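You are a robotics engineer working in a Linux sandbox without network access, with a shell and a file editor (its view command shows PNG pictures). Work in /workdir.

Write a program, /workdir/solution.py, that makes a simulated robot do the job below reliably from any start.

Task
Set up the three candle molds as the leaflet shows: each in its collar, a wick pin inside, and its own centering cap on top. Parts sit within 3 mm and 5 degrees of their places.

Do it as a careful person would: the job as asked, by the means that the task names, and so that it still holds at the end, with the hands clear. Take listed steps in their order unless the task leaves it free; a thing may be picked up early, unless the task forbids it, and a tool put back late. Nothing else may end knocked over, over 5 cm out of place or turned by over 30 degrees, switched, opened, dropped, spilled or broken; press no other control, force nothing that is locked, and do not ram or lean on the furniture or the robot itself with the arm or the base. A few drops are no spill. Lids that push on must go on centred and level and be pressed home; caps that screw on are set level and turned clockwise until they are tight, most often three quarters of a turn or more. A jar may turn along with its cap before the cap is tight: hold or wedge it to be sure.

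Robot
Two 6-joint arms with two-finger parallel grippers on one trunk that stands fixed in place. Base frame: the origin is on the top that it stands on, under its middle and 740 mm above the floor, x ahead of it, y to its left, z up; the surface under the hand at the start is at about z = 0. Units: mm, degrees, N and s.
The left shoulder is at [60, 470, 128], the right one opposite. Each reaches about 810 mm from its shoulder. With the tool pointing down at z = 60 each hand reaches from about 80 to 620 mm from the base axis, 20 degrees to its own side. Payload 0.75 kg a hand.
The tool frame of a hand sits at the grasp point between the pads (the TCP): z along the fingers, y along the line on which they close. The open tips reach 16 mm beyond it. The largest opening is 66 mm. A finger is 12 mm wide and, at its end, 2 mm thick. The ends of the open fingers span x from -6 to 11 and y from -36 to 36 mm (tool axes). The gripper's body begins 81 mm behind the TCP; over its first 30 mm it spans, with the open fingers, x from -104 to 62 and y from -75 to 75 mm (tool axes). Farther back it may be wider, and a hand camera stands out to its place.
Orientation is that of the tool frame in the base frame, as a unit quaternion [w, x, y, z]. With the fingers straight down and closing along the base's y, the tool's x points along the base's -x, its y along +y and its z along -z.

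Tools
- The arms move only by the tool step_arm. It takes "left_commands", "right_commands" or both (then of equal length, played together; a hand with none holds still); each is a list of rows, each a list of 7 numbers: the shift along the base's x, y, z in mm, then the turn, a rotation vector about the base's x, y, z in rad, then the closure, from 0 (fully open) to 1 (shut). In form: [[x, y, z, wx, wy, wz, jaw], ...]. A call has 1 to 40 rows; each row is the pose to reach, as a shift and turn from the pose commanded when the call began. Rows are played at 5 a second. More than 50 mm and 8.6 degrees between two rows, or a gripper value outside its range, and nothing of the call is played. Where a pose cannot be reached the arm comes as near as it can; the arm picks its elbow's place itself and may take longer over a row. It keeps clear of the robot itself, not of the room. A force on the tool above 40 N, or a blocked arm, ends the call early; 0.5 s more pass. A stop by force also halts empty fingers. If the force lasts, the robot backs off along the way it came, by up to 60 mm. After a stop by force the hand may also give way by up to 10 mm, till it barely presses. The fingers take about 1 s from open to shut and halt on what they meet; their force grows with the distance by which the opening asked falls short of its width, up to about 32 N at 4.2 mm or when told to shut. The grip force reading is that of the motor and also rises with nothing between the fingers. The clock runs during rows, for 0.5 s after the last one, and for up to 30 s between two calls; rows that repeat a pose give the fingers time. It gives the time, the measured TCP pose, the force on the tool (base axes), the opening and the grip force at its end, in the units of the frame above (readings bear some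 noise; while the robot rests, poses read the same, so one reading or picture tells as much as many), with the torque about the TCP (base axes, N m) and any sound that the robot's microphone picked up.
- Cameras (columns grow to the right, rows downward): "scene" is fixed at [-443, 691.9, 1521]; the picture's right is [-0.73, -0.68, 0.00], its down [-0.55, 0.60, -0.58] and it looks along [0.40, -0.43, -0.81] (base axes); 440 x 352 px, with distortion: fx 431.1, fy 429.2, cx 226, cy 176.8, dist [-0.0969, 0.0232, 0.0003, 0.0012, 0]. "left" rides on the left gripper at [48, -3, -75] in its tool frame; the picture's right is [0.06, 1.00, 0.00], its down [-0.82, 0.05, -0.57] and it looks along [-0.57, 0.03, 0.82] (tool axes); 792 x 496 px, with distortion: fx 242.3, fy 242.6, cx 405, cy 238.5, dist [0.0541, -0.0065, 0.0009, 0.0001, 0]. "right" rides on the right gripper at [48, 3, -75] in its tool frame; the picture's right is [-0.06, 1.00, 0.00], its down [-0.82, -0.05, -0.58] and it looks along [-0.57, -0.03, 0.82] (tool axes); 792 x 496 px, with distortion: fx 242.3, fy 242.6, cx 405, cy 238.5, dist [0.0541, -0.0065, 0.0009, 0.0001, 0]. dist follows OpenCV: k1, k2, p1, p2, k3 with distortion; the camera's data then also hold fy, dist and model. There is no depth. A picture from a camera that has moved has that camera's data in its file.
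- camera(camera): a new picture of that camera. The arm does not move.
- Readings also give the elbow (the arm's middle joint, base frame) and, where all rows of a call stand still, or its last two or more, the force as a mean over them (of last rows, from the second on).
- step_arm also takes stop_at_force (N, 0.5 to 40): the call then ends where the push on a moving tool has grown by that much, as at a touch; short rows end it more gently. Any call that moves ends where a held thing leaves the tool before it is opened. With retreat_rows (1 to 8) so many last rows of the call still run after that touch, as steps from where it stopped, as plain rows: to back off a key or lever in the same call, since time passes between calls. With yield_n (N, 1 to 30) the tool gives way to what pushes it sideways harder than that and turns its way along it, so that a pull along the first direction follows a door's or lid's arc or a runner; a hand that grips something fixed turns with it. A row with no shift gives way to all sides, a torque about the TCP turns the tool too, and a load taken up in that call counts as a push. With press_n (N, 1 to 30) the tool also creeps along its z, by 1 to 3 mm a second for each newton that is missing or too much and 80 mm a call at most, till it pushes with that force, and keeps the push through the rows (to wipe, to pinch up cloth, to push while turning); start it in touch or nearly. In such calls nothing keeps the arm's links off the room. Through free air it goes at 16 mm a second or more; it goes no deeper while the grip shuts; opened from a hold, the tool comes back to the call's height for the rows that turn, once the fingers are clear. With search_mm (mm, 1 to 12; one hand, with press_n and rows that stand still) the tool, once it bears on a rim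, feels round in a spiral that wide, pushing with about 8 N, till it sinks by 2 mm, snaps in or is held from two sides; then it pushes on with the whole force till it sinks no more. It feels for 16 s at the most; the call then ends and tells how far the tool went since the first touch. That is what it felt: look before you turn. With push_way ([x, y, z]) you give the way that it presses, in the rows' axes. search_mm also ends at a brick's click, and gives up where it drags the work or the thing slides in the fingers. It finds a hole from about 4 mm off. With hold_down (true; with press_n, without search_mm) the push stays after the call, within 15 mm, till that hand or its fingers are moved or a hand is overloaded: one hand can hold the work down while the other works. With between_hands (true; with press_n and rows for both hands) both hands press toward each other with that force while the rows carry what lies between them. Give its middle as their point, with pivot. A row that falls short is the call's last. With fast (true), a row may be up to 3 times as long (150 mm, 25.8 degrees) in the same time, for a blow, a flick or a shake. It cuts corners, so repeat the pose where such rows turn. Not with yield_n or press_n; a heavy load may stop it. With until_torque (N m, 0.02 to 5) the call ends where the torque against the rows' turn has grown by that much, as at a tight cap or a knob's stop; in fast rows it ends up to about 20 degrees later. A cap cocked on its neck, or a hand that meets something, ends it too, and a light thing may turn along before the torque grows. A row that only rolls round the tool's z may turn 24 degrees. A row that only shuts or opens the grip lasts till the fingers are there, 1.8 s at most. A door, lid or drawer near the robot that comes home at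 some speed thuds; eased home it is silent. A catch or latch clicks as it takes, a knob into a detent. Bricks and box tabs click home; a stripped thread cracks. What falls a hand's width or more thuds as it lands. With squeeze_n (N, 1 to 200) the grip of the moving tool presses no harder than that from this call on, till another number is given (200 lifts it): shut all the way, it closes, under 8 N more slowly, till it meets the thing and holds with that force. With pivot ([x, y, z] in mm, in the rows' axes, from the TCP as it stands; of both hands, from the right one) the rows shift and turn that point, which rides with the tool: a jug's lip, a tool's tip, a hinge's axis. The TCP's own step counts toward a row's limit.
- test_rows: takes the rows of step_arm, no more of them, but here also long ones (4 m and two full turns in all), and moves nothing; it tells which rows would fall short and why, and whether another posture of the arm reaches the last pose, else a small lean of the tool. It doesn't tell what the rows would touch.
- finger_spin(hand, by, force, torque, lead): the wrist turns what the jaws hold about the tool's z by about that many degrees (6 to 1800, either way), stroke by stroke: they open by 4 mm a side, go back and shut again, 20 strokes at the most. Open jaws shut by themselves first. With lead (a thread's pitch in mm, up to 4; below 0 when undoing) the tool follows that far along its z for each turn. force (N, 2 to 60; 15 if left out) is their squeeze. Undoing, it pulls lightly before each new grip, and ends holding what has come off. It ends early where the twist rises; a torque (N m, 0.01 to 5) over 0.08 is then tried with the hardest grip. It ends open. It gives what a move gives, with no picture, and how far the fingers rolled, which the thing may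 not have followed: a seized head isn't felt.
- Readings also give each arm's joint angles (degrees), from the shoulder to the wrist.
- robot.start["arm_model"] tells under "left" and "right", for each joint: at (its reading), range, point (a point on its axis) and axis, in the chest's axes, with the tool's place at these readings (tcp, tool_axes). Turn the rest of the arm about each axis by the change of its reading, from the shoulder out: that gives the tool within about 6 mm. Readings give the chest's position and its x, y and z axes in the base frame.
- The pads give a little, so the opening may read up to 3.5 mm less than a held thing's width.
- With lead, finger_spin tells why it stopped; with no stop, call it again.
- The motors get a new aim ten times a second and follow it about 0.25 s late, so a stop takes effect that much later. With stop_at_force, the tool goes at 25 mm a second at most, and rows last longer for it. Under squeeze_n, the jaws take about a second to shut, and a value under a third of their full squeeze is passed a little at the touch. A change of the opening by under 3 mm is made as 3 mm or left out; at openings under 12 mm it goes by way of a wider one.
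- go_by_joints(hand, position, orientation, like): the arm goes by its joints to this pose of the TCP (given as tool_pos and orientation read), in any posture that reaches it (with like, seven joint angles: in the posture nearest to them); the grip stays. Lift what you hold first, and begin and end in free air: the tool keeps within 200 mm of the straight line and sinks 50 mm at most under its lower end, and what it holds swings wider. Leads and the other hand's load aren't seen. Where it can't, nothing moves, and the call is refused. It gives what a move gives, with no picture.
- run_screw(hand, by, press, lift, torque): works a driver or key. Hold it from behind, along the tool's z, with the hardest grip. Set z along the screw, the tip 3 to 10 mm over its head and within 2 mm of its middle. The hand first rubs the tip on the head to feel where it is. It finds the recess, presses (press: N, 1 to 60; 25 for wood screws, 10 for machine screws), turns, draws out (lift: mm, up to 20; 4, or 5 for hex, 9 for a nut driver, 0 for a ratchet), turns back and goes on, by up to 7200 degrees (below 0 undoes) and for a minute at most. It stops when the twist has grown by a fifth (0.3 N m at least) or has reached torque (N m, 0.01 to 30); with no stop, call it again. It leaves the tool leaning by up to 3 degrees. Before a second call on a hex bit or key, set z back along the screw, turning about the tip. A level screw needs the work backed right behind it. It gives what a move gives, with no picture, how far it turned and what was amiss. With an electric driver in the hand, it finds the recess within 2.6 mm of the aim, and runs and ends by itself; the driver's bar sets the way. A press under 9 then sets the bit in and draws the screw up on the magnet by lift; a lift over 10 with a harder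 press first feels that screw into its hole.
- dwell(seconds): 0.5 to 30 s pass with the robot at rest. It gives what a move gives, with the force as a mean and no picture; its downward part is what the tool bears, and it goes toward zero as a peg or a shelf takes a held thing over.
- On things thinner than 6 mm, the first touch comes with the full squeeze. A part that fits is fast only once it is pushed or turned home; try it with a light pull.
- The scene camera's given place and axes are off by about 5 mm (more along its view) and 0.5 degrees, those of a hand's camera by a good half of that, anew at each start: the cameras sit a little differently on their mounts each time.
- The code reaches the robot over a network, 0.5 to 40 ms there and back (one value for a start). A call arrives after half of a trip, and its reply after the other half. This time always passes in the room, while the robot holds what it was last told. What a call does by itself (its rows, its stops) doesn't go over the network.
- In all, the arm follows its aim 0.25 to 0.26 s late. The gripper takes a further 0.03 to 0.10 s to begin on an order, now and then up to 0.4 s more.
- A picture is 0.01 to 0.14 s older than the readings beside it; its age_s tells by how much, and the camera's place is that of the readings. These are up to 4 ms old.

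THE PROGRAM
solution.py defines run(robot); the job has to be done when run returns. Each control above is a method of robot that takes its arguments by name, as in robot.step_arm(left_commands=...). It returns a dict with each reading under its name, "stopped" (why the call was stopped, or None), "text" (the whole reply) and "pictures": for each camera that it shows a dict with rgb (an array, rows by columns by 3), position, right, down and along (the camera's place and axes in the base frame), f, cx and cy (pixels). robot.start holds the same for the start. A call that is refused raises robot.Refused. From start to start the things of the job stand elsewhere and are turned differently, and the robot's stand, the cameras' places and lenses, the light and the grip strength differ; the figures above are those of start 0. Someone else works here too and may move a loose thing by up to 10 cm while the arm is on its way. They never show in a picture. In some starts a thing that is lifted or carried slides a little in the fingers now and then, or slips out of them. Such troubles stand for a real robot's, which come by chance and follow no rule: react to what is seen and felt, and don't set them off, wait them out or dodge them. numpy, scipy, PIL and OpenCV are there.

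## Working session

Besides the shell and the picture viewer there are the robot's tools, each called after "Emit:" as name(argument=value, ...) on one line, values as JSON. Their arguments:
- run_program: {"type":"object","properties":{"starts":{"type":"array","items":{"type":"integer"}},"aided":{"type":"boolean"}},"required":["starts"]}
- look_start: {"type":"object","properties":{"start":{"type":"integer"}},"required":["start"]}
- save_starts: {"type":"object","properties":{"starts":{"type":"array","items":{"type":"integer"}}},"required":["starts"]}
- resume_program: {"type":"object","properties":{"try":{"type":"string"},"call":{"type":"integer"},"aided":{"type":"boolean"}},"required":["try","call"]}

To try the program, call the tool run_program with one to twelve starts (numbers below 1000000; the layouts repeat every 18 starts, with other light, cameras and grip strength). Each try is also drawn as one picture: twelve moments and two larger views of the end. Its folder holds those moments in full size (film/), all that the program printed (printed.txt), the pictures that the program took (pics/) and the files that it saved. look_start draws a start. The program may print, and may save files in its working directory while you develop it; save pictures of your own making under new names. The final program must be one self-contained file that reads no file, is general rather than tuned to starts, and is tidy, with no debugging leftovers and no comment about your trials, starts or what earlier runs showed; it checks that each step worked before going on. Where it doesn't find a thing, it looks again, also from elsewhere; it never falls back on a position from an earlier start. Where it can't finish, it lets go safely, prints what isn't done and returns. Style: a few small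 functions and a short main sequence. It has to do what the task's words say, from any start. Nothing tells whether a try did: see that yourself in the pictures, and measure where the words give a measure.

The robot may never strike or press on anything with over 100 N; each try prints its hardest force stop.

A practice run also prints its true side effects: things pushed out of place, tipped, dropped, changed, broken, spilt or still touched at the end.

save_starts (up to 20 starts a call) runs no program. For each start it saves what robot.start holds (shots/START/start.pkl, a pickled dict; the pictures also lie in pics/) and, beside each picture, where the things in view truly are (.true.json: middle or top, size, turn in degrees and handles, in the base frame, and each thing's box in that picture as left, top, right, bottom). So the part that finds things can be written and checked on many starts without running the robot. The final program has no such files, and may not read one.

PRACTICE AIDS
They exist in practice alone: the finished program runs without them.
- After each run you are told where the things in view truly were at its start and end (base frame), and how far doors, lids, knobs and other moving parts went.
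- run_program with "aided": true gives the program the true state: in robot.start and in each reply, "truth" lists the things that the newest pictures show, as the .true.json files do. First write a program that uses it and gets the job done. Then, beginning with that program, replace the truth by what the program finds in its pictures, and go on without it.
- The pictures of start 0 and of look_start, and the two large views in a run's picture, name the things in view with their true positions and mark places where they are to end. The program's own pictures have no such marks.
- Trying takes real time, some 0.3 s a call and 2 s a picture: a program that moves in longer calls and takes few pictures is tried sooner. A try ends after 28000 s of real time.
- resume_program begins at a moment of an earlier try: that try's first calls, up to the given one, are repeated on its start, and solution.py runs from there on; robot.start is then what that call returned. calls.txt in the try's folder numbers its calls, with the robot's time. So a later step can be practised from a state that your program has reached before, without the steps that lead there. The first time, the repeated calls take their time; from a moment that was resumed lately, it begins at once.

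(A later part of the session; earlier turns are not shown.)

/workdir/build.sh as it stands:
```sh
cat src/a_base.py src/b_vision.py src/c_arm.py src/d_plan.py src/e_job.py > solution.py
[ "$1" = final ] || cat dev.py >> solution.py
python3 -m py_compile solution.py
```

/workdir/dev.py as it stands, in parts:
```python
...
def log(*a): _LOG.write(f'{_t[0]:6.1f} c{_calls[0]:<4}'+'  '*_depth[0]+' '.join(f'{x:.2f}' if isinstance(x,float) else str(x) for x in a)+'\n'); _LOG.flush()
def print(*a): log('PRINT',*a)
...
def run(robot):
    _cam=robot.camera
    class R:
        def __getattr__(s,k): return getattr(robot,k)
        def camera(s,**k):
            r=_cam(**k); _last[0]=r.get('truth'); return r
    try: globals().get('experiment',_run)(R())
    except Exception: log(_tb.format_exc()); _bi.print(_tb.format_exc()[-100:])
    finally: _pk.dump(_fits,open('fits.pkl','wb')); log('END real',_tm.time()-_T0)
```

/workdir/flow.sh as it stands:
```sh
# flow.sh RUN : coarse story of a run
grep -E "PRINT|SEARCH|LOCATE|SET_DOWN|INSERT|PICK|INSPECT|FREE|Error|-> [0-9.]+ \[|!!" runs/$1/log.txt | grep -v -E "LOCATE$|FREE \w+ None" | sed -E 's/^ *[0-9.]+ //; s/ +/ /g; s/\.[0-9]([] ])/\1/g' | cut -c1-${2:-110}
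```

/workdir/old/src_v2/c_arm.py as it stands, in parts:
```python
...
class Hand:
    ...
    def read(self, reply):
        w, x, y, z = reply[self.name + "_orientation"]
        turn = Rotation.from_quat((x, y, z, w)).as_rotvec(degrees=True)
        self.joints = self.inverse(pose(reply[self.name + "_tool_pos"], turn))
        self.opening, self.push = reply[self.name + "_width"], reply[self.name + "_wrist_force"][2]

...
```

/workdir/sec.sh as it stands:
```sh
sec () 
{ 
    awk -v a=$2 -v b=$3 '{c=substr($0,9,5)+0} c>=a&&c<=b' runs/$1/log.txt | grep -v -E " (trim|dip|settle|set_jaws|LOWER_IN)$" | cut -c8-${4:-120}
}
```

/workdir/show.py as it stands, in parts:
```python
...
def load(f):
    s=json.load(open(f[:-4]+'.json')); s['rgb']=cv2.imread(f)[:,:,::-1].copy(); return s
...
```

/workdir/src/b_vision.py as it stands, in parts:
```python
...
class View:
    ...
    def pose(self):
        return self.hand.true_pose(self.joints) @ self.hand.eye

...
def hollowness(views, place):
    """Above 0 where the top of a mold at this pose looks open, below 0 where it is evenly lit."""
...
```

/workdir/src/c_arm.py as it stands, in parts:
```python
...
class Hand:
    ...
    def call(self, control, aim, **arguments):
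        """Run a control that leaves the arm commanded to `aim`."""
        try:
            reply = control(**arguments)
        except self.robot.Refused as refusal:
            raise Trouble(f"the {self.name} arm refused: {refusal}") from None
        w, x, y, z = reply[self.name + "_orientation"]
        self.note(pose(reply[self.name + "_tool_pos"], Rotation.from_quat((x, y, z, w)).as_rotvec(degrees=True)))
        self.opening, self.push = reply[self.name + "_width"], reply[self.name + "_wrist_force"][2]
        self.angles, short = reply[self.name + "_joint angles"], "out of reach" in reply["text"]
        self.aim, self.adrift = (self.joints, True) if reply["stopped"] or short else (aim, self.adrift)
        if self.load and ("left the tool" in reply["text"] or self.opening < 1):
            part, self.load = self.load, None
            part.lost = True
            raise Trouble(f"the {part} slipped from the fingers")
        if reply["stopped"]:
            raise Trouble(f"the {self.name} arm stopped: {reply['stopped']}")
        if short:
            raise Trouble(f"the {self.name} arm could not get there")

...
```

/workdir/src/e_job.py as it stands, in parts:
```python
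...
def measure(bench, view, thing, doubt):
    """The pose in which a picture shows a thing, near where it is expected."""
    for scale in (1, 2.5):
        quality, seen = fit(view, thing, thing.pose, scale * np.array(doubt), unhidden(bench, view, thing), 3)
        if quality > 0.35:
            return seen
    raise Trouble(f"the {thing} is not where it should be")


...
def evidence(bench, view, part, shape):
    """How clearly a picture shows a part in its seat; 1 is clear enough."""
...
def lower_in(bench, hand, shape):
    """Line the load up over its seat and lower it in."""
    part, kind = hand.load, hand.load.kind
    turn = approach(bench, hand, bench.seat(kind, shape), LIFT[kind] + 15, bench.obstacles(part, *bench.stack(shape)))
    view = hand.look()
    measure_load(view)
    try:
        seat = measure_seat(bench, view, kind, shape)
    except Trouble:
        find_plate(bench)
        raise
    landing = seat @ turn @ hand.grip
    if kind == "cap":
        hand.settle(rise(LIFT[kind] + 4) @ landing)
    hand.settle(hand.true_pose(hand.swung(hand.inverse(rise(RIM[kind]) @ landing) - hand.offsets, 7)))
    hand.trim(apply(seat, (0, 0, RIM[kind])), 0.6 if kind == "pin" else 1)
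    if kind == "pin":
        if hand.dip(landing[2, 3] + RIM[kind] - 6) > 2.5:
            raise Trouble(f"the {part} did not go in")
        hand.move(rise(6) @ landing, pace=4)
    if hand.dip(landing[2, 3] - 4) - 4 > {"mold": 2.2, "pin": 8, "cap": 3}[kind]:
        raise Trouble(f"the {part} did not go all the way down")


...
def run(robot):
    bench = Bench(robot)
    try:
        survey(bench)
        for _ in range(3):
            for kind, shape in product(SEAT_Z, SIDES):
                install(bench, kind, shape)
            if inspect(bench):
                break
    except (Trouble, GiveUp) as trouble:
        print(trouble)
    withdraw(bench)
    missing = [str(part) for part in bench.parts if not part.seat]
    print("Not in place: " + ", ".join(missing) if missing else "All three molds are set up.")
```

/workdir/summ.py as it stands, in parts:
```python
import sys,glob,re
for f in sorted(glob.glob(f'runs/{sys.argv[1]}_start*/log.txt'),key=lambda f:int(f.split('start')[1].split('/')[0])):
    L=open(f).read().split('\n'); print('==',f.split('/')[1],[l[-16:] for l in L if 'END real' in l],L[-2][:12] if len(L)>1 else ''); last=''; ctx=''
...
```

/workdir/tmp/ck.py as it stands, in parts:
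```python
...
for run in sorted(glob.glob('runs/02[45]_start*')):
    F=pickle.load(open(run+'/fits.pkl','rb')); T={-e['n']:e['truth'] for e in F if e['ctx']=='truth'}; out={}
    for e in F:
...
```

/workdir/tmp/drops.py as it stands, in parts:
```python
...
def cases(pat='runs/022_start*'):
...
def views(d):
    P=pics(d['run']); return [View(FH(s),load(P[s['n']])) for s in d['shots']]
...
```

```bash
cd /workdir; cat > tmp/ends3.py <<'E'
from tmp.drops import *
C=cases('runs/02[345]_start*'); flip=pose((0,0,66),(180,0,0))
for i in [3,4,5,10,15,16,17,20,21,22,29,37,41,45,46,47,52,53,58,59,64,65,66,67,68,69]:
    d=C[i]; q,p=pickle.load(open(f'tmp/end_{i}.pkl','rb')); V=views(d)
    print(i,'%.2f'%(hollowness(V,p)-hollowness(V,p@flip)),end=' | ')
E
python3 -m tmp.ends3
sh build.sh
```

```text
3 -0.08 | 4 0.93 | 5 1.59 | 10 0.04 | 15 -0.12 | 16 0.01 | 17 1.65 | 20 0.11 | 21 0.14 | 22 0.06 | 29 0.05 | 37 0.08 | 41 0.11 | 45 0.68 | 46 0.06 | 47 1.79 | 52 0.05 | 53 1.84 | 58 0.05 | 59 1.83 | 64 -0.13 | 65 -0.04 | 66 1.24 | 67 -0.18 | 68 0.05 | 69 1.59 | 
```

Emit:
run_program(starts=[83,84,85,86,87,88,89,90,91,92,93,94], aided=true)

```text
start 83: the program ran to its end; ended at 611 s after 370 calls; force stops 0; side effects: none; picture: runs/027_start83/film.png
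truly, at the start (base frame, mm): pouring plate middle [148.0, -159.0, 11.0], turned -160.0 degrees; round mold middle [267.0, -573.0, 33.0], turned 2.0 degrees; wick pin middle [202.0, 25.0, 51.0], turned -138.0 degrees; round centering cap middle [407.0, 39.0, 8.0], turned 127.0 degrees; square mold middle [312.0, -434.0, 33.0], turned -131.0 degrees; wick pin middle [421.0, 160.0, 51.0], turned 126.0 degrees; square centering cap middle [275.0, 236.0, 8.0], turned -82.0 degrees; hexagon mold middle [397.0, -359.0, 33.0], turned 58.0 degrees; wick pin middle [350.0, -255.0, 51.0], turned 107.0 degrees; hexagon centering cap middle [175.0, 158.0, 8.0], turned 28.0 degrees; leaflet middle [636.0, -238.0, 133.0], turned -88.0 degrees
truly, at the end (base frame, mm): pouring plate middle [148.0, -159.0, 11.0], turned -160.0 degrees; round mold middle [242.0, -124.0, 43.0], turned 133.0 degrees; wick pin middle [242.0, -124.0, 65.0], turned -175.0 degrees; round centering cap middle [242.0, -124.0, 77.0], turned 118.0 degrees; square mold middle [148.0, -159.0, 43.0], turned -71.0 degrees; wick pin middle [54.0, -193.0, 65.0], turned 177.0 degrees; square centering cap middle [148.0, -159.0, 77.0], turned -161.0 degrees; hexagon mold middle [54.0, -193.0, 43.0], turned 140.0 degrees; wick pin middle [148.0, -159.0, 65.0], turned 111.0 degrees; hexagon centering cap middle [54.0, -193.0, 77.0], turned -40.0 degrees

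start 84: the program ran to its end; ended at 515 s after 323 calls; force stops 0; side effects: none; picture: runs/027_start84/film.png
truly, at the start (base frame, mm): pouring plate middle [247.0, 60.0, 11.0], turned -171.0 degrees; round mold middle [75.0, -157.0, 33.0], turned 51.0 degrees; wick pin middle [299.0, 477.0, 51.0], turned 25.0 degrees; round centering cap middle [308.0, 348.0, 8.0], turned 3.0 degrees; square mold middle [294.0, -60.0, 33.0], turned -173.0 degrees; wick pin middle [284.0, 256.0, 51.0], turned -59.0 degrees; square centering cap middle [68.0, 201.0, 8.0], turned -48.0 degrees; hexagon mold middle [189.0, -100.0, 33.0], turned 30.0 degrees; wick pin middle [214.0, -270.0, 51.0], turned -21.0 degrees; hexagon centering cap middle [184.0, 359.0, 8.0], turned 177.0 degrees; leaflet middle [561.0, 97.0, 133.0], turned -98.0 degrees
truly, at the end (base frame, mm): pouring plate middle [247.0, 60.0, 11.0], turned -171.0 degrees; round mold middle [345.0, 75.0, 43.0], turned 27.0 degrees; wick pin middle [246.0, 60.0, 65.0], turned 18.0 degrees; round centering cap middle [345.0, 75.0, 77.0], turned -51.0 degrees; square mold middle [246.0, 60.0, 43.0], turned -82.0 degrees; wick pin middle [345.0, 76.0, 65.0], turned -108.0 degrees; square centering cap middle [246.0, 59.0, 77.0], turned 9.0 degrees; hexagon mold middle [148.0, 45.0, 43.0], turned 9.0 degrees; wick pin middle [148.0, 45.0, 65.0], turned 3.0 degrees; hexagon centering cap middle [148.0, 46.0, 77.0], turned 129.0 degrees

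start 85: the program ran to its end; ended at 801 s after 472 calls; force stops 0; side effects: none; picture: runs/027_start85/film.png
truly, at the start (base frame, mm): pouring plate middle [289.0, -43.0, 11.0], turned -87.0 degrees; round mold middle [149.0, -251.0, 33.0], turned 101.0 degrees; wick pin middle [295.0, 398.0, 51.0], turned -54.0 degrees; round centering cap middle [443.0, 202.0, 8.0], turned 94.0 degrees; square mold middle [148.0, -41.0, 33.0], turned 108.0 degrees; wick pin middle [178.0, 102.0, 51.0], turned 23.0 degrees; square centering cap middle [335.0, 182.0, 8.0], turned -57.0 degrees; hexagon mold middle [427.0, -224.0, 33.0], turned -18.0 degrees; wick pin middle [192.0, -410.0, 51.0], turned 150.0 degrees; hexagon centering cap middle [201.0, 259.0, 8.0], turned -16.0 degrees; leaflet middle [650.0, 22.0, 133.0], turned -73.0 degrees
truly, at the end (base frame, mm): pouring plate middle [289.0, -43.0, 11.0], turned -87.0 degrees; round mold middle [284.0, 56.0, 43.0], turned 91.0 degrees; round centering cap middle [284.0, 56.0, 77.0], turned -29.0 degrees; square mold middle [290.0, -44.0, 43.0], turned 3.0 degrees; wick pin middle [294.0, -143.0, 65.0], turned 7.0 degrees; square centering cap middle [290.0, -44.0, 77.0], turned -87.0 degrees; hexagon mold middle [294.0, -143.0, 43.0], turned -147.0 degrees; wick pin middle [289.0, -44.0, 65.0], turned 139.0 degrees; hexagon centering cap middle [294.0, -143.0, 77.0], turned -28.0 degrees

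start 86: the program ran to its end; ended at 629 s after 382 calls; force stops 0; side effects: none; picture: runs/027_start86/film.png
truly, at the start (base frame, mm): pouring plate middle [244.0, -69.0, 11.0], turned 96.0 degrees; round mold middle [249.0, -499.0, 33.0], turned -79.0 degrees; wick pin middle [493.0, 115.0, 51.0], turned 2.0 degrees; round centering cap middle [130.0, 328.0, 8.0], turned 130.0 degrees; square mold middle [66.0, -153.0, 33.0], turned -107.0 degrees; wick pin middle [401.0, -79.0, 51.0], turned 165.0 degrees; square centering cap middle [349.0, 188.0, 8.0], turned -82.0 degrees; hexagon mold middle [271.0, -278.0, 33.0], turned -180.0 degrees; wick pin middle [57.0, -272.0, 51.0], turned -92.0 degrees; hexagon centering cap middle [154.0, 223.0, 8.0], turned 80.0 degrees; leaflet middle [615.0, -185.0, 133.0], turned -101.0 degrees
truly, at the end (base frame, mm): pouring plate middle [244.0, -69.0, 11.0], turned 96.0 degrees; round mold middle [254.0, -168.0, 43.0], turned -46.0 degrees; wick pin middle [233.0, 30.0, 65.0], turned -58.0 degrees; round centering cap middle [254.0, -168.0, 77.0], turned -53.0 degrees; square mold middle [243.0, -69.0, 43.0], turned -174.0 degrees; wick pin middle [243.0, -69.0, 65.0], turned -144.0 degrees; square centering cap middle [244.0, -70.0, 77.0], turned -84.0 degrees; hexagon mold middle [233.0, 30.0, 43.0], turned 156.0 degrees; wick pin middle [254.0, -168.0, 65.0], turned -72.0 degrees; hexagon centering cap middle [233.0, 30.0, 77.0], turned 37.0 degrees

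start 87: the program ran to its end; ended at 651 s after 391 calls; force stops 0; side effects: none; picture: runs/027_start87/film.png
truly, at the start (base frame, mm): pouring plate middle [254.0, 63.0, 11.0], turned -83.0 degrees; round mold middle [445.0, -208.0, 33.0], turned 64.0 degrees; wick pin middle [471.0, 251.0, 51.0], turned 65.0 degrees; round centering cap middle [494.0, 373.0, 8.0], turned 55.0 degrees; square mold middle [133.0, -290.0, 33.0], turned 55.0 degrees; wick pin middle [294.0, 336.0, 51.0], turned -37.0 degrees; square centering cap middle [199.0, 322.0, 8.0], turned 32.0 degrees; hexagon mold middle [393.0, -39.0, 33.0], turned -106.0 degrees; wick pin middle [217.0, -274.0, 51.0], turned -175.0 degrees; hexagon centering cap middle [337.0, 435.0, 8.0], turned 133.0 degrees; leaflet middle [663.0, 16.0, 133.0], turned -97.0 degrees
truly, at the end (base frame, mm): pouring plate middle [254.0, 63.0, 11.0], turned -83.0 degrees; round mold middle [242.0, 163.0, 43.0], turned -173.0 degrees; wick pin middle [254.0, 63.0, 65.0], turned 86.0 degrees; round centering cap middle [243.0, 163.0, 77.0], turned 21.0 degrees; square mold middle [254.0, 63.0, 43.0], turned 97.0 degrees; wick pin middle [242.0, 163.0, 65.0], turned -44.0 degrees; square centering cap middle [254.0, 62.0, 77.0], turned 97.0 degrees; hexagon mold middle [266.0, -36.0, 43.0], turned -144.0 degrees; hexagon centering cap middle [266.0, -37.0, 77.0], turned 36.0 degrees

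start 88: the program ran to its end; ended at 723 s after 419 calls; force stops 0; side effects: none; picture: runs/027_start88/film.png
truly, at the start (base frame, mm): pouring plate middle [250.0, 121.0, 11.0], turned 84.0 degrees; round mold middle [243.0, -143.0, 33.0], turned 17.0 degrees; wick pin middle [460.0, 362.0, 51.0], turned -171.0 degrees; round centering cap middle [443.0, 232.0, 8.0], turned 44.0 degrees; square mold middle [209.0, -309.0, 33.0], turned -42.0 degrees; wick pin middle [288.0, 346.0, 51.0], turned 19.0 degrees; square centering cap middle [456.0, 137.0, 8.0], turned -92.0 degrees; hexagon mold middle [323.0, -266.0, 33.0], turned -86.0 degrees; wick pin middle [467.0, -282.0, 51.0], turned 118.0 degrees; hexagon centering cap middle [92.0, 323.0, 8.0], turned 29.0 degrees; leaflet middle [674.0, -43.0, 133.0], turned -98.0 degrees
truly, at the end (base frame, mm): pouring plate middle [250.0, 121.0, 11.0], turned 84.0 degrees; round mold middle [239.0, 21.0, 43.0], turned -31.0 degrees; wick pin middle [250.0, 120.0, 65.0], turned 180.0 degrees; square mold middle [249.0, 120.0, 43.0], turned -96.0 degrees; square centering cap middle [250.0, 120.0, 77.0], turned -97.0 degrees; hexagon mold middle [261.0, 220.0, 43.0], turned -96.0 degrees; wick pin middle [260.0, 220.0, 65.0], turned 153.0 degrees; hexagon centering cap middle [261.0, 220.0, 77.0], turned 24.0 degrees

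start 89: the program ran to its end; ended at 809 s after 459 calls; force stops 0; side effects: none; picture: runs/027_start89/film.png
truly, at the start (base frame, mm): pouring plate middle [248.0, -99.0, 11.0], turned -86.0 degrees; round mold middle [292.0, -333.0, 33.0], turned -65.0 degrees; wick pin middle [402.0, -166.0, 51.0], turned 47.0 degrees; round centering cap middle [147.0, 153.0, 8.0], turned -95.0 degrees; square mold middle [400.0, -408.0, 33.0], turned 92.0 degrees; wick pin middle [319.0, 192.0, 51.0], turned 76.0 degrees; square centering cap middle [240.0, 184.0, 8.0], turned -28.0 degrees; hexagon mold middle [431.0, -81.0, 33.0], turned 170.0 degrees; wick pin middle [119.0, -192.0, 51.0], turned 175.0 degrees; hexagon centering cap middle [116.0, 279.0, 8.0], turned -140.0 degrees; leaflet middle [627.0, -123.0, 133.0], turned -82.0 degrees
truly, at the end (base frame, mm): pouring plate middle [248.0, -99.0, 11.0], turned -86.0 degrees; round mold middle [240.0, 1.0, 43.0], turned -92.0 degrees; wick pin middle [247.0, -99.0, 65.0], turned 97.0 degrees; round centering cap middle [240.0, 1.0, 77.0], turned 35.0 degrees; square mold middle [248.0, -99.0, 43.0], turned 94.0 degrees; wick pin middle [240.0, 1.0, 65.0], turned 95.0 degrees; square centering cap middle [248.0, -99.0, 77.0], turned -86.0 degrees; hexagon mold middle [255.0, -199.0, 43.0], turned 154.0 degrees; wick pin middle [254.0, -199.0, 65.0], turned -151.0 degrees; hexagon centering cap middle [255.0, -199.0, 77.0], turned -144.0 degrees

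start 90: the program ran to its end; ended at 643 s after 384 calls; force stops 0; side effects: none; picture: runs/027_start90/film.png
truly, at the start (base frame, mm): pouring plate middle [245.0, -71.0, 11.0], turned 69.0 degrees; round mold middle [465.0, -242.0, 33.0], turned 82.0 degrees; wick pin middle [407.0, 372.0, 51.0], turned 5.0 degrees; round centering cap middle [481.0, 235.0, 8.0], turned 58.0 degrees; square mold middle [121.0, -277.0, 33.0], turned 176.0 degrees; wick pin middle [453.0, -106.0, 51.0], turned 159.0 degrees; square centering cap middle [473.0, 38.0, 8.0], turned -9.0 degrees; hexagon mold middle [348.0, -363.0, 33.0], turned 68.0 degrees; wick pin middle [321.0, -460.0, 51.0], turned 102.0 degrees; hexagon centering cap middle [207.0, 287.0, 8.0], turned -151.0 degrees; leaflet middle [678.0, -87.0, 133.0], turned -87.0 degrees
truly, at the end (base frame, mm): pouring plate middle [245.0, -71.0, 11.0], turned 69.0 degrees; round mold middle [209.0, -164.0, 43.0], turned 47.0 degrees; wick pin middle [281.0, 23.0, 65.0], turned -62.0 degrees; round centering cap middle [209.0, -164.0, 77.0], turned -36.0 degrees; square mold middle [245.0, -71.0, 43.0], turned 69.0 degrees; wick pin middle [244.0, -70.0, 65.0], turned -179.0 degrees; square centering cap middle [245.0, -71.0, 77.0], turned -112.0 degrees; hexagon mold middle [281.0, 23.0, 43.0], turned 129.0 degrees; wick pin middle [210.0, -163.0, 65.0], turned 156.0 degrees; hexagon centering cap middle [281.0, 23.0, 77.0], turned 129.0 degrees

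start 91: the program ran to its end; ended at 709 s after 427 calls; force stops 0; side effects: none; picture: runs/027_start91/film.png
truly, at the start (base frame, mm): pouring plate middle [240.0, -35.0, 11.0], turned -99.0 degrees; round mold middle [433.0, -184.0, 33.0], turned -48.0 degrees; wick pin middle [410.0, -3.0, 51.0], turned -151.0 degrees; round centering cap middle [301.0, 190.0, 8.0], turned -90.0 degrees; square mold middle [286.0, -274.0, 33.0], turned -5.0 degrees; wick pin middle [113.0, 351.0, 51.0], turned -124.0 degrees; square centering cap middle [190.0, 214.0, 8.0], turned -108.0 degrees; hexagon mold middle [397.0, -91.0, 33.0], turned 144.0 degrees; wick pin middle [119.0, 85.0, 51.0], turned 92.0 degrees; hexagon centering cap middle [424.0, 162.0, 8.0], turned -9.0 degrees; leaflet middle [620.0, -107.0, 133.0], turned -100.0 degrees
truly, at the end (base frame, mm): pouring plate middle [240.0, -35.0, 11.0], turned -99.0 degrees; round mold middle [255.0, 64.0, 43.0], turned -87.0 degrees; wick pin middle [239.0, -35.0, 65.0], turned -145.0 degrees; round centering cap middle [255.0, 64.0, 77.0], turned -24.0 degrees; square mold middle [240.0, -35.0, 43.0], turned -99.0 degrees; wick pin middle [224.0, -134.0, 65.0], turned -121.0 degrees; square centering cap middle [240.0, -35.0, 77.0], turned 171.0 degrees; hexagon mold middle [224.0, -133.0, 43.0], turned 141.0 degrees; hexagon centering cap middle [224.0, -133.0, 77.0], turned 21.0 degrees

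start 92: the program ran to its end; ended at 844 s after 506 calls; force stops 0; side effects: none; picture: runs/027_start92/film.png
truly, at the start (base frame, mm): pouring plate middle [306.0, 58.0, 11.0], turned -89.0 degrees; round mold middle [340.0, -349.0, 33.0], turned 130.0 degrees; wick pin middle [176.0, 188.0, 51.0], turned 164.0 degrees; round centering cap middle [218.0, 313.0, 8.0], turned -155.0 degrees; square mold middle [419.0, -57.0, 33.0], turned -130.0 degrees; wick pin middle [311.0, 420.0, 51.0], turned -117.0 degrees; square centering cap middle [119.0, 41.0, 8.0], turned 160.0 degrees; hexagon mold middle [299.0, -212.0, 33.0], turned 172.0 degrees; wick pin middle [210.0, -152.0, 51.0], turned 174.0 degrees; hexagon centering cap middle [412.0, 312.0, 8.0], turned 137.0 degrees; leaflet middle [638.0, 41.0, 133.0], turned -70.0 degrees
truly, at the end (base frame, mm): pouring plate middle [306.0, 58.0, 11.0], turned -89.0 degrees; round mold middle [305.0, 158.0, 43.0], turned -118.0 degrees; wick pin middle [305.0, 59.0, 65.0], turned -136.0 degrees; round centering cap middle [305.0, 158.0, 77.0], turned 0.0 degrees; square mold middle [306.0, 58.0, 43.0], turned -89.0 degrees; wick pin middle [306.0, 158.0, 65.0], turned -103.0 degrees; square centering cap middle [306.0, 58.0, 77.0], turned -179.0 degrees; hexagon mold middle [308.0, -42.0, 43.0], turned -149.0 degrees; hexagon centering cap middle [308.0, -42.0, 77.0], turned 91.0 degrees

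start 93: the program ran to its end; ended at 525 s after 339 calls; force stops 0; side effects: none; picture: runs/027_start93/film.png
truly, at the start (base frame, mm): pouring plate middle [304.0, 71.0, 11.0], turned 84.0 degrees; round mold middle [295.0, -428.0, 33.0], turned 129.0 degrees; wick pin middle [140.0, 208.0, 51.0], turned 88.0 degrees; round centering cap middle [466.0, 268.0, 8.0], turned 67.0 degrees; square mold middle [441.0, -41.0, 33.0], turned 126.0 degrees; wick pin middle [433.0, 63.0, 51.0], turned -43.0 degrees; square centering cap middle [239.0, 487.0, 8.0], turned 99.0 degrees; hexagon mold middle [234.0, -341.0, 33.0], turned 58.0 degrees; wick pin middle [175.0, 24.0, 51.0], turned -6.0 degrees; hexagon centering cap middle [110.0, 311.0, 8.0], turned -20.0 degrees; leaflet middle [628.0, -112.0, 133.0], turned -93.0 degrees
truly, at the end (base frame, mm): pouring plate middle [304.0, 71.0, 11.0], turned 84.0 degrees; round mold middle [293.0, -29.0, 43.0], turned 140.0 degrees; wick pin middle [304.0, 71.0, 65.0], turned 145.0 degrees; round centering cap middle [292.0, -28.0, 77.0], turned 24.0 degrees; square mold middle [304.0, 71.0, 43.0], turned 173.0 degrees; wick pin middle [315.0, 171.0, 65.0], turned -46.0 degrees; square centering cap middle [304.0, 71.0, 77.0], turned 83.0 degrees; hexagon mold middle [315.0, 171.0, 43.0], turned 84.0 degrees; wick pin middle [292.0, -29.0, 65.0], turned 6.0 degrees; hexagon centering cap middle [315.0, 171.0, 77.0], turned -36.0 degrees

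start 94: the program ran to its end; ended at 517 s after 325 calls; force stops 0; side effects: none; picture: runs/027_start94/film.png
truly, at the start (base frame, mm): pouring plate middle [215.0, -23.0, 11.0], turned -131.0 degrees; round mold middle [251.0, -446.0, 33.0], turned 141.0 degrees; wick pin middle [494.0, 133.0, 51.0], turned 104.0 degrees; round centering cap middle [307.0, 266.0, 8.0], turned -141.0 degrees; square mold middle [401.0, -276.0, 33.0], turned 54.0 degrees; wick pin middle [144.0, 203.0, 51.0], turned 130.0 degrees; square centering cap middle [424.0, 301.0, 8.0], turned -98.0 degrees; hexagon mold middle [423.0, -83.0, 33.0], turned -97.0 degrees; wick pin middle [408.0, 86.0, 51.0], turned 132.0 degrees; hexagon centering cap middle [179.0, 335.0, 8.0], turned 57.0 degrees; leaflet middle [670.0, 61.0, 133.0], turned -79.0 degrees
truly, at the end (base frame, mm): pouring plate middle [215.0, -23.0, 11.0], turned -131.0 degrees; round mold middle [281.0, 53.0, 43.0], turned -139.0 degrees; wick pin middle [149.0, -98.0, 65.0], turned 64.0 degrees; round centering cap middle [281.0, 53.0, 77.0], turned -147.0 degrees; square mold middle [215.0, -22.0, 43.0], turned 139.0 degrees; square centering cap middle [214.0, -22.0, 77.0], turned 139.0 degrees; hexagon mold middle [149.0, -98.0, 43.0], turned -11.0 degrees; hexagon centering cap middle [149.0, -98.0, 77.0], turned 109.0 degrees
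```

```bash
cd /workdir; cat > fin.py <<'E'
"""fin.py RUN : per start, final verdict from last truths + trouble prints"""
import sys,glob,pickle,re,numpy as np
for d in sorted(glob.glob(f'runs/{sys.argv[1]}_start*'),key=lambda f:int(f.split('start')[1])):
    L=open(d+'/log.txt').read().split('\n')
    P=[re.sub(r'^\s*[\d.]+ (c\d+)\s+PRINT (the )?',r'\1 ',l) for l in L if 'PRINT' in l or 'Error' in l]
    P=[p for i,p in enumerate(P) if not i or p!=P[i-1]]
    T=[e['truth'] for e in pickle.load(open(d+'/fits.pkl','rb')) if e['ctx']=='truth' and e['truth']]
    best=max(T[-5:][::-1],key=len) if T else []
    z={'mold':43,'pin':65,'cap':77}; ok=sum(abs(x['centre'][2]-z[x['name'].split()[-1]])<=1 and x['tilt']<=2 for x in best if x['name'].split()[-1] in z)
    print(d.split('start')[1],f'{ok}/9',[l.split()[-1][:4] for l in L if 'END real' in l],' | '.join(p.replace('did not go all the way down','stall').replace('slipped from the fingers','SLIP').replace('is not where it should be','GONE').replace('All three molds are set up.','DONE')[:70] for p in P))
E
python3 fin.py 027
```

```text
83 9/9 ['641.'] c261 round cap stall | c370 DONE
84 9/9 ['541.'] c323 DONE
85 9/9 ['803.'] c47 round mold GONE | c88 round mold stall | c145 hexagon mold SLIP | c246 pin did not go in | c258 pin did not go in | c267 pin did not go in | c472 DONE
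86 9/9 ['651.'] c94 square mold stall | c214 pin SLIP | c382 DONE
87 9/9 ['688.'] c65 round mold GONE | c137 square mold stall | c215 pin does not sit right | c391 DONE
88 9/9 ['738.'] c71 square mold GONE | c205 pin did not go in | c336 round cap stall | c419 DONE
89 9/9 ['828.'] c45 round mold GONE | c259 round cap stall | c293 square cap stall | c311 plate GONE | c311 square cap can't be set down as it is held | c459 DONE
90 9/9 ['675.'] c101 hexagon mold GONE | c288 round cap stall | c298 round cap stall | c384 DONE
91 9/9 ['735.'] c53 round mold SLIP | c90 round mold stall | c101 round mold stall | c303 round cap SLIP | c427 DONE
92 9/9 ['869.'] c132 hexagon mold SLIP | c195 hexagon mold stall | c206 hexagon mold stall | c334 round cap stall | c342 round cap stall | c350 round cap stall | c359 round cap stall | c405 round cap does not sit right | c506 DONE
93 9/9 ['568.'] c339 DONE
94 9/9 ['546.'] c325 DONE
```

```bash
cd /workdir; . ./sec.sh; sec 027_start92 318 405 120 | grep -v "fit plate\|fit round mold" | cut -c1-100 | head -120
```

```text
c318   [pic 74 left ] 
c318   fit round cap   q 0.68 [ 0.9 -0.3 -0.  -0.1 -0.1  0.1]
c320   [pic 75 left ] 
c320   fit round cap   q 0.66 [ 0.2  0.1 -0.1 -0.1 -0.2 -0. ]
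c321   settled [-0.4  0.1 -0.8 -0.1 -0.2 -0.1]
c322   settled [ 0.9  0.9  0.4 -0.2 -0.3  0.4]
c325   [pic 76 left ] 
c325   fit round cap held  q 0.56 [0.7 1.  0.3 0.1 0.1 0.2]
c325   fit round cap held  q 0.56 [-0.  0. -0.  0.  0.  0.]
c325   -> width 55.10 (11s)
c325 INSERT left round cap round
c327     [pic 77 left ] 
c327     fit round cap held  q 0.57 [-0.1  0.1 -1.5  0.2  0.3 -2.5]
c327     fit round cap held  q 0.55 [ 0.1  0.  -0.1  0.2 -0.2 -0.5]
c328     settled [-0.   0.5 -0.7  0.5 -0.2 -0.5]
c330     settled [-0.6 -0.2 -1.9  0.1  0.2 -0. ]
c331     . [-0.9 -0.4  2.5 -0.8  0.1 -0. ] F 2.00 w 54.80
c332     . [-1.1 -0.   0.8 -0.6  0.2 -0.1] F 2.20 w 54.80
c333     . [-1.5  0.3 -3.4 -0.1  0.6 -0.3] F 1.80 w 54.80
c334     . [-1.4  0.2 -3.5 -0.1  0.6 -0.5] F 7.50 w 54.80
c334     dip -> 7.51 F 7.50
c334     TROUBLE the round cap did not go all the way down
c334   PRINT the round cap did not go all the way down
c336     [pic 78 left ] 
c336     fit round cap held  q 0.56 [-0.4 -0.2  0.4 -1.9  2.4 -0.1]
c336     fit round cap held  q 0.56 [-0.1 -0.  -0.1 -0.1  0.6 -0.4]
c337     settled [ 0.4  1.7  1.3 -0.1  0.1  0.2]
c338     settled [ 0.  -0.6  0.6  0.2 -0.2  0. ]
c339     . [-0.  -0.9  2.6 -0.3 -0.1  0. ] F 0.90 w 54.80
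c340     . [-0.1 -0.7 -0.   0.   0.1  0. ] F 0.40 w 54.80
c341     . [ 0.2 -0.5 -1.3  0.1  0.1  0. ] F 3.70 w 54.80
c342     . [ 0.1  0.1 -2.2  0.3  0.3  0. ] F 7.90 w 54.80
c342     dip -> 8.76 F 7.90
c342     TROUBLE the round cap did not go all the way down
c342   PRINT the round cap did not go all the way down
c344     [pic 79 left ] 
c344     fit round cap held  q 0.53 [ 0.2  0.  -0.   0.2 -0.9  0. ]
c344     fit round cap held  q 0.53 [ 0.   0.  -0.  -0.  -0.1  0. ]
c345     settled [-0.9  0.7  0.4 -0.2 -0.5 -0.2]
c346     settled [ 0.6 -0.8  0.5  0.1  0.1 -0.3]
c347     . [ 0.6 -1.4  3.9 -0.3  0.3  0.1] F 0.60 w 54.80
c348     . [ 0.7 -1.3  0.5  0.1  0.5  0. ] F 2.40 w 54.80
c349     . [ 0.7 -1.  -1.   0.   0.6  0.1] F 3.70 w 54.80
c350     . [ 0.2 -0.1 -3.1  0.5  1.   0.1] F 7.00 w 54.80
c350     dip -> 7.93 F 7.00
c350     TROUBLE the round cap did not go all the way down
c350   PRINT the round cap did not go all the way down
c352     [pic 80 left ] 
c352     fit round cap held  q 0.55 [ 0.2  0.3  0.   1.5 -1.3 -0.5]
c352     fit round cap held  q 0.54 [ 0.   0.   0.   0.1 -0.1 -0.1]
c353     settled [ 0.5 -1.   0.4 -0.1 -0.2 -0.2]
c354     settled [ 0.3  0.2  1.1 -0.3  0.2 -0.1]
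c355     . [ 0.3 -0.1  5.1 -0.7  0.3 -0. ] F 0.90 w 54.80
c356     . [ 0.1 -0.2  0.6 -0.3  0.6 -0. ] F 1.30 w 54.80
c357     . [-0.2  0.1 -1.7  0.   0.9 -0. ] F 2.40 w 54.80
c358     . [ 0.2  0.8 -3.2  0.2  0.8 -0. ] F 3.80 w 54.80
c359     . [ 0.2  0.9 -3.7  0.3  0.9 -0. ] F 8.60 w 54.80
c359     dip -> 7.32 F 8.60
c359     TROUBLE the round cap did not go all the way down
c359   PRINT the round cap did not go all the way down
c359   TROUBLE the round cap did not go all the way down
c359 PRINT the round cap did not go all the way down
c359 FREE left round cap
c359   SET_DOWN left round cap [260. 280.   0.]
c361     [pic 81 left ] 
c361     fit round cap held  q 0.56 [-0.1  0.2 -0.2  1.   0.8 -0.1]
c361     fit round cap held  q 0.55 [-0.   0.   0.   0.1  0.1  0. ]
c362     settled [-0.2  0.2  0.1 -0.   0.3  0.5]
c364     dip -> 7.59 F 9.80
c367     -> (13s)
c367   -> (14s)
c367 FREE right None
c367 SEARCH round cap [258.3 281.5  -0.3]
c369   [pic 82 left ] 
c371   [pic 83 left ] 
c373   [pic 84 left ] 
c375   [pic 85 left ] 
c377   [pic 86 left ] 
c379   [pic 87 left ] 
c379   CONFIRM round cap round
c379     fit round cap  round q 0.20 [-0.6 -0.5  0.2  0.6 -0.9 34.3]
c379     fit pin  round q 0.42 [-0.7  0.2  0.2 -0.  -0.1  0. ]
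c379     fit round cap  round q 0.13 [-0.2 -0.1  0.5  0.3 -0.1 -0.9]
c379     fit pin  round q 0.60 [-0.  -0.5  1.1  0.2 -0.2  0. ]
c379     fit round cap  round q 0.27 [-2.8 -0.1 -0.1  0.1  0.2 -9.4]
c379     fit pin  round q 0.28 [ 0.5 -0.2  0.3 -0.2  0.1  0. ]
c379     fit round cap  round q 0.18 [ 0.1 -0.4 -0.1  0.6  0.3 35. ]
c379     fit pin  round q 0.54 [ 0.1 -0.6  0.5  0.1  0.  -0. ]
c379     -> None (1s)
c379   LOCATE
c379     -> 0.69 [257.2 281.6  -0.5] 0.50 (14s)
c379   -> (28s)
c379 PLAN round cap round
c379   -> 0.41 left 0.00 None (0s)
c379 PICK left round cap [257.2 281.6  -0.5]
c381   [pic 88 left ] 
c381   fit round cap   q 0.68 [ 1.2 -0.5 -0.  -0.2 -0.4  0.3]
c383   [pic 89 left ] 
c383   fit round cap   q 0.65 [-0.1 -0.   0.   0.1 -0.2  0.1]
c384   settled [ 0.4 -0.3  0.4 -0.2 -0.2 -0.1]
c385   settled [-0.1  0.8 -0.7 -0.2 -0.2 -0.1]
c388   [pic 90 left ] 
c388   fit round cap held  q 0.56 [0.  1.1 0.2 0.3 0.2 0.3]
c388   fit round cap held  q 0.56 [-0.   0.   0.   0.1  0.   0.1]
c388   -> width 55.10 (13s)
c388 INSERT left round cap round
c390     [pic 91 left ] 
c390     fit round cap held  q 0.55 [-0.1 -0.   0.3 -0.   0.1  3. ]
c390     fit round cap held  q 0.55 [-0.1  0.   0.1  0.2  0.2  1.2]
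c393     settled [-0.6 -0.7 -0.2  0.1  0.3 -0.2]
c394     settled [ 0.6  0.3 -0.3  0.3  0.4 -0.3]
c395     . [ 0.8  0.2  3.8 -0.5 -0.  -0. ] F 2.90 w 54.80
c396     . [-0.   0.9  0.9 -0.3  0.2  0.1] F 2.20 w 54.80
c397     . [ 0.1  1.4 -2.3  0.1  0.5  0.1] F 1.90 w 54.80
c398     . [-0.1  0.7 -3.5  0.1  0.6  0.2] F 4.80 w 54.80
c399     . [-0.6  1.3 -6.7  0.5  1.   0.2] F 2.60 w 54.80
c400     . [-0.5  0.5 -7.4  0.6  1.   0.2] F 6.30 w 54.80
c401     . [-0.5  0.4 -8.1  0.8  1.1  0.2] F 9.80 w 54.80
c401     dip -> 2.90 F 9.80
c401     -> (15s)
```

```bash
cd /workdir; . ./sec.sh; sec 027_start85 228 282 120 | grep -v "fit plate\|TROUBLE" | cut -c1-100 | head -90
```

```text
c229   [pic 64 left ] 
c229   fit pin   q 0.57 [ 0.3  0.  -0.8 -0.  -0.  -0.1]
c230   settled [-0.6 -0.1  0.2  0.2 -0.1  0.1]
c232   settled [-0.7  0.3  0.8  0.2 -0.2 -0.1]
c235   [pic 65 left ] 
c235   fit pin held  q 0.54 [ 0.1 -0.2  0.   0.1  0.1  0.1]
c235   fit pin held  q 0.54 [-0.  -0.   0.   0.   0.2  0.1]
c235   -> width 2.50 (10s)
c235 INSERT left pin round
c237     [pic 66 left ] 
c237     fit pin held  q 0.61 [ 0.3  0.1 -0.8  0.6 -0.1  0.2]
c237     fit pin held  q 0.62 [-0.  -0.  -0.2  0.1 -0.1  0.1]
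c237     fit round mold  round q 0.69 [ 0.2 -0.6 -0.  -0.   0.  -0.1]
c240     settled [-0.4  0.3  1.1 -0.2 -0.  -0.1]
c241     . [-1.9  0.9  5.9 -0.6 -0.2 -0.3] F 1.40 w 2.80
c242     . [-1.6  1.5  4.4 -0.4 -0.2 -0.3] F -2.00 w 2.80
c243     . [-1.9  2.7  1.1  0.3 -0.1 -0.2] F 0.70 w 2.50
c244     . [-1.2  1.5  1.2 -0.  -0.2 -0.2] F 3.80 w 2.50
c245     . [-1.8  2.3  1.   0.2 -0.  -0.3] F 5.30 w 2.80
c246     . [-2.7  1.5  0.2  0.2  0.2 -0.3] F 7.70 w 2.50
c246     dip -> 6.25 F 7.70
c246   PRINT the pin did not go in
c248     [pic 67 left ] 
c248     fit pin held  q 0.56 [ 1.4  1.6 -0.1  0.5 -0.7  0.1]
c248     fit pin held  q 0.56 [ 0.   0.1  0.2  0.3 -0.2  0.1]
c248     fit round mold  round q 0.24 [-0.4  0.1  0.   0.   0.  -0. ]
c251     settled [-0.2  2.6  0.8  0.   0.  -0.2]
c252     . [ 0.6 -1.9  7.1 -1.3 -0.5  0. ] F -2.30 w 2.80
c253     . [ 1.2 -1.9  7.6 -1.4 -0.6 -0.1] F -1.50 w 2.80
c254     . [ 1.4 -1.3  8.5 -1.3 -0.7 -0.1] F 0.50 w 2.80
c255     . [ 0.  -0.7  9.8 -1.1 -0.4 -0.1] F 0.60 w 2.80
c256     . [ 0.2 -0.6  9.7 -1.1 -0.4 -0.1] F 2.10 w 2.80
c257     . [ 0.   0.5  5.5 -0.6 -0.2 -0.1] F -2.90 w 2.80
c258     . [ 0.6 -0.1  5.3 -0.7 -0.3 -0.1] F 2.30 w 2.80
c258     dip -> 11.32 F 2.30
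c258   PRINT the pin did not go in
c260     [pic 68 left ] 
c260     fit pin held  q 0.57 [ 0.4  0.2 -0.5  0.4 -0.5  0.1]
c260     fit pin held  q 0.57 [-0.  -0.  -0.1  0.1 -0.1  0.1]
c260     fit round mold  round q 0.44 [ 0.  -0.6  0.  -0.   0.   0. ]
c263     settled [-1.4  2.1  0.6  0.2  0.1  0.2]
c264     . [ 1.  -0.9  8.5 -1.2 -0.5  0.2] F -2.20 w 2.80
c265     . [ 1.  -1.   8.6 -1.2 -0.5  0.2] F 0.40 w 2.80
c266     . [ 0.4 -0.1  3.5 -0.4 -0.2  0.1] F -3.20 w 2.80
c267     . [ 0.7 -0.5  2.1 -0.6 -0.3  0.1] F 1.80 w 2.80
c267     dip -> 8.09 F 1.80
c267   PRINT the pin did not go in
c269     [pic 69 left ] 
c269     fit pin held  q 0.61 [ 0.1  0.1  0.1  0.2 -0.   0.1]
c269     fit pin held  q 0.60 [ 0.   0.   0.  -0.1  0.1  0. ]
c269     fit round mold  round q 0.55 [-0.3 -0.6  0.  -0.   0.   0. ]
c270     settled [0.2 1.6 1.  0.1 0.1 0.1]
c271     . [-0.6 -1.4  7.1 -1.1 -0.3  0.2] F 1.70 w 2.80
c272     . [ 0.2 -0.7  7.1 -0.9 -0.3  0.1] F 0.80 w 2.80
c273     . [ 0.2 -0.7  7.1 -0.9 -0.3  0.1] F -0.90 w 2.80
c274     . [ 0.6 -0.3  5.5 -0.7 -0.3  0.1] F 0.80 w 2.80
c275     . [ 0.5  0.1  1.  -0.3 -0.1 -0. ] F -0.90 w 2.80
c276     . [ 0.6 -0.3 -0.3 -0.3 -0.1  0.1] F 2.70 w 2.80
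c277     . [ 0.3  0.2 -4.2  0.3  0.1  0.1] F -0.20 w 2.80
c278     . [-0.1  0.4 -7.6  0.5  0.4  0.1] F -1.10 w 2.80
c278     dip -> -1.64 F -1.10
c279     . [ -0.1   1.  -58.1   0.4   0.2   0.1] F 2.20 w 2.80
c280     . [ -0.2   1.3 -59.9   0.5   0.2   0.1] F 2.40 w 2.80
c281     . [ -0.2   1.4 -60.7   0.5   0.2   0.2] F 7.80 w 2.80
c282     . [ -0.1   1.1 -60.7   0.3   0.3   0.1] F 8.00 w 2.80
```

```bash
cd /workdir; . ./sec.sh; sec 027_start87 208 230 120 | grep -v "fit plate\|TROUBLE" | cut -c1-100 | head -40; echo; sec 027_start89 284 322 150 | grep -v "TROUBLE" | cut -c1-130 | head -50
```

```text
c208     . [ -1.1  -0.3 -57.    0.1   0.6   0.6] F 2.50 w 2.90
c209     . [ -1.6   0.4 -59.4   0.2   0.8   0.5] F 3.10 w 2.90
c210     . [ -1.5   1.5 -61.    0.6   0.9   0.6] F 4.80 w 2.90
c211     . [ -1.3   1.6 -61.1   0.6   0.9   0.6] F 10.60 w 2.90
c211     dip -> 4.89 F 10.60
c211     -> (20s)
c215   [pic 53 left ] 
c215   CONFIRM pin round
c215     fit round mold  round q 0.70 [-0.8  0.  -0.4  0.  -0.  -0. ]
c215     fit pin  round q 0.20 [-0.  -0.1  0.2  0.   0.   0. ]
c215     -> None (1s)
c215 PRINT the pin does not sit right
c215 FREE left None
c215 FREE right None
c215 SEARCH pin [241.7 163.3  14.7]
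c217   [pic 54 left ] 
c219   [pic 55 left ] 
c221   [pic 56 left ] 
c223   [pic 57 left ] 
c225   [pic 58 left ] 
c227   [pic 59 left ] 
c227   CONFIRM pin round
c227     fit round mold  round q 0.64 [-0.9  0.2  0.   0.  -0.  -0. ]
c227     fit pin  round q 0.39 [-0.7  0.2  0.7 -0.1 -0.2  0. ]
c227     fit round mold  round q 0.65 [-0.9 -0.1  0.2  0.   0.  -0. ]
c227     fit pin  round q 0.40 [-0.7  0.1  0.4 -0.  -0.2  0. ]
c227     fit round mold  round q 0.66 [-0.8  0.4 -0.4  0.  -0.   0. ]
c227     fit pin  round q 0.33 [-0.  -0.6  0.6  0.2 -0.1  0. ]
c227     fit round mold  round q 0.63 [-0.4  0.2 -0.1 -0.  -0.  -0. ]
c227     fit pin  round q 0.46 [-0.3  0.7  0.6 -0.2 -0.1  0. ]
c227     fit round mold  round q 0.56 [-1.   0.  -0.6 -0.   0.   0. ]
c227     fit pin  round q 0.47 [ 0.2  0.2  0.3 -0.1  0.   0. ]
c227     fit round mold  round q 0.64 [-0.9  0.2 -0.2  0.  -0.   0. ]
c227     fit pin  round q 0.42 [ 0.  -0.7  0.7  0.2  0.  -0. ]
c227     -> round (1s)
c227   -> (15s)
c227 PLAN pin square
c227   -> 3.43 right 20.00 None (0s)
c227 PLAN pin square
c227   -> 0.42 left 0.00 None (0s)

c284   [pic 64 left ] 
c284   fit square cap held  q 0.43 [-1.6  0.2  1.1  0.4  1.3  0.3]
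c284   fit square cap held  q 0.43 [-0.  0.  0.  0.  0.  0.]
c284   -> width 54.20 (8s)
c284 INSERT left square cap square
c287     [pic 65 left ] 
c287     fit square cap held  q 0.38 [-0.   0.2  0.1  0.3  0.2 -0.1]
c287     fit square cap held  q 0.54 [-0.1 -0.2 -0.1  0.  -0.2  0.3]
c287     fit plate   q 0.48 [ 0.5 -1.  -1.2  0.   0.1 -0. ]
c287     fit square mold  square q 0.41 [-0.6  0.1  0.6 -0.  -0.   0.2]
c289     settled [ 0.8  0.9  0.6 -0.1  0.1 -0.1]
c292     settled [ 0.1 -0.4  1.8 -0.3 -0.  -0. ]
c293     . [ 0.4 -0.6  7.7 -0.8 -0.3  0.1] F 11.50 w 54.20
c293     dip -> 18.55 F 11.50
c293   PRINT the square cap did not go all the way down
c296     [pic 66 left ] 
c296     fit square cap held  q 0.27 [ 0.   0.7  4.1  2.1 -1.4  0.3]
c296     fit square cap held  q 0.47 [ 0.  0. -0. -0. -0.  0.]
c296     fit plate   q 0.30 [ 1.  -0.4 -0.4 -0.   0.2 -0.3]
c296     fit plate   q 0.33 [ 0.7  0.   0.3 -0.4  0.9 -0.7]
c301     [pic 67 right ] 
c303     [pic 68 right ] 
c305     [pic 69 right ] 
c307     [pic 70 right ] 
c309     [pic 71 right ] 
c311     [pic 72 right ] 
c311     fit plate   q 0.46 [ 0.7 -4.   0.8  0.2  0.4 -0.1]
c311     fit plate   q 0.44 [ 0.6 -3.7 -0.3 -0.3  0.6 -0.3]
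c311     fit plate   q 0.44 [ 0.8 -3.5 -1.   0.2  0.6 -0. ]
c311     fit plate   q 0.39 [ 1.1 -3.4  0.7 -0.1 -0.4 -0.1]
c311     fit plate   q 0.45 [ 0.7 -3.6 -0.1  0.  -0.1 -0.3]
c311     fit plate   q 0.47 [ 0.5 -4.1  0.4 -0.2  0.7 -0.2]
c311   PRINT the plate is not where it should be
c311   PRINT the square cap can't be set down as it is held
c311   PRINT the square cap can't be set down as it is held
c311 PRINT the square cap can't be set down as it is held
c311 FREE left square cap
c311   SET_DOWN left square cap [200.  180.   18.7]
c314     [pic 73 left ] 
c314     fit square cap held  q 0.46 [ 1.2 -0.9 -4.5  3.7  3.8  0.3]
c314     fit square cap held  q 0.46 [ 0.  -0.  -0.1  0.1  0.   0. ]
c315     settled [-0.9  0.1  1.  -0.3  0.1  0.1]
c318     -> (15s)
c318   -> (16s)
c318 FREE right None
c318 SEARCH square cap [200.1 180.2  19.8]
c321   [pic 74 left ] 
```

```bash
cd /workdir; python3 show.py 027_start89 63 64 65 66 73 -c;  . ./sec.sh; sec 027_start89 270 284 150 | cut -c1-130; python3 - <<'E'
import pickle
F=pickle.load(open(f'runs/027_start89/fits.pkl','rb'))
for f in F:
    if f['ctx']=='truth' and -f['n'] in(63,64,65,66,67,73):
        print(-f['n'],[(x['name'][:8],x['centre'],x['tilt'],x['yaw']) for x in f['truth'] if 'square' in x['name'] or ('pin' in x['name'] and abs(x['centre'][1]+99)<10)])
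E
```

```text
c270     . [-0.1  1.  -8.   0.7  0.3 -0.2] F 4.90 w 55.10
c271     . [-0.2  0.8 -8.2  0.7  0.4 -0.2] F 9.00 w 55.10
c271     dip -> 2.83 F 9.00
c271     -> (11s)
c275   [pic 61 left ] 
c275   CONFIRM round cap round
c275     fit plate   q 0.71 [-0.  -0.1  0.7 -0.4 -0.1  0. ]
c275     fit round mold  round q 0.00 [-0. -0.  0. -0. -0.  0.]
c275     fit round cap  round q 0.56 [ 0.2  0.   0.  -0.3 -0.1 -0.2]
c275     fit pin  round q 0.56 [ 0.9 -0.3  1.  -0.   0.2 -0. ]
c275     -> round (0s)
c275   -> (36s)
c275 PLAN square cap square
c275   -> 5.09 left 20.00 None (0s)
c275 PICK left square cap [242.2 186.7  -0.1]
c277   [pic 62 left ] 
c277   fit square cap   q 0.50 [-1.1  1.8 -2.3 -0.5 -0.2  0.1]
c279   [pic 63 left ] 
c279   fit square cap   q 0.47 [ 0.2 -0.   0.3 -0.2 -0.   0.2]
c280   settled [-0.2  0.2  0.2  0.3 -0.1 -0.4]
c281   settled [-0.4  0.2 -0.9  0.1 -0.1  0.3]
c284   [pic 64 left ] 
c284   fit square cap held  q 0.43 [-1.6  0.2  1.1  0.4  1.3  0.3]
c284   fit square cap held  q 0.43 [-0.  0.  0.  0.  0.  0.]
c284   -> width 54.20 (8s)
c284 INSERT left square cap square
63 [('wick pin', [247.0, -100.0, 65.0], 0, 98.0), ('square m', [247.0, -99.0, 43.0], 0, 94.0), ('square c', [240.0, 184.0, 8.0], 0, -28.0)]
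64 [('wick pin', [247.0, -100.0, 65.0], 0, 98.0), ('square m', [247.0, -99.0, 43.0], 0, 94.0), ('square c', [240.0, 181.0, 27.0], 1, -27.0)]
65 [('wick pin', [247.0, -100.0, 65.0], 0, 98.0), ('square m', [247.0, -99.0, 43.0], 0, 94.0), ('square c', [247.0, -98.0, 133.0], 0, -86.0)]
66 [('wick pin', [247.0, -98.0, 65.0], 0, 97.0), ('square m', [248.0, -98.0, 43.0], 0, 94.0), ('square c', [242.0, -96.0, 117.0], 9, 5.0)]
67 [('wick pin', [247.0, -98.0, 65.0], 0, 97.0), ('square m', [248.0, -98.0, 43.0], 0, 94.0), ('square c', [303.0, 499.0, 271.0], 62, 9.0)]
73 [('wick pin', [247.0, -98.0, 65.0], 0, 97.0), ('square m', [248.0, -98.0, 43.0], 0, 94.0), ('square c', [206.0, 172.0, 37.0], 35, -39.0)]
```

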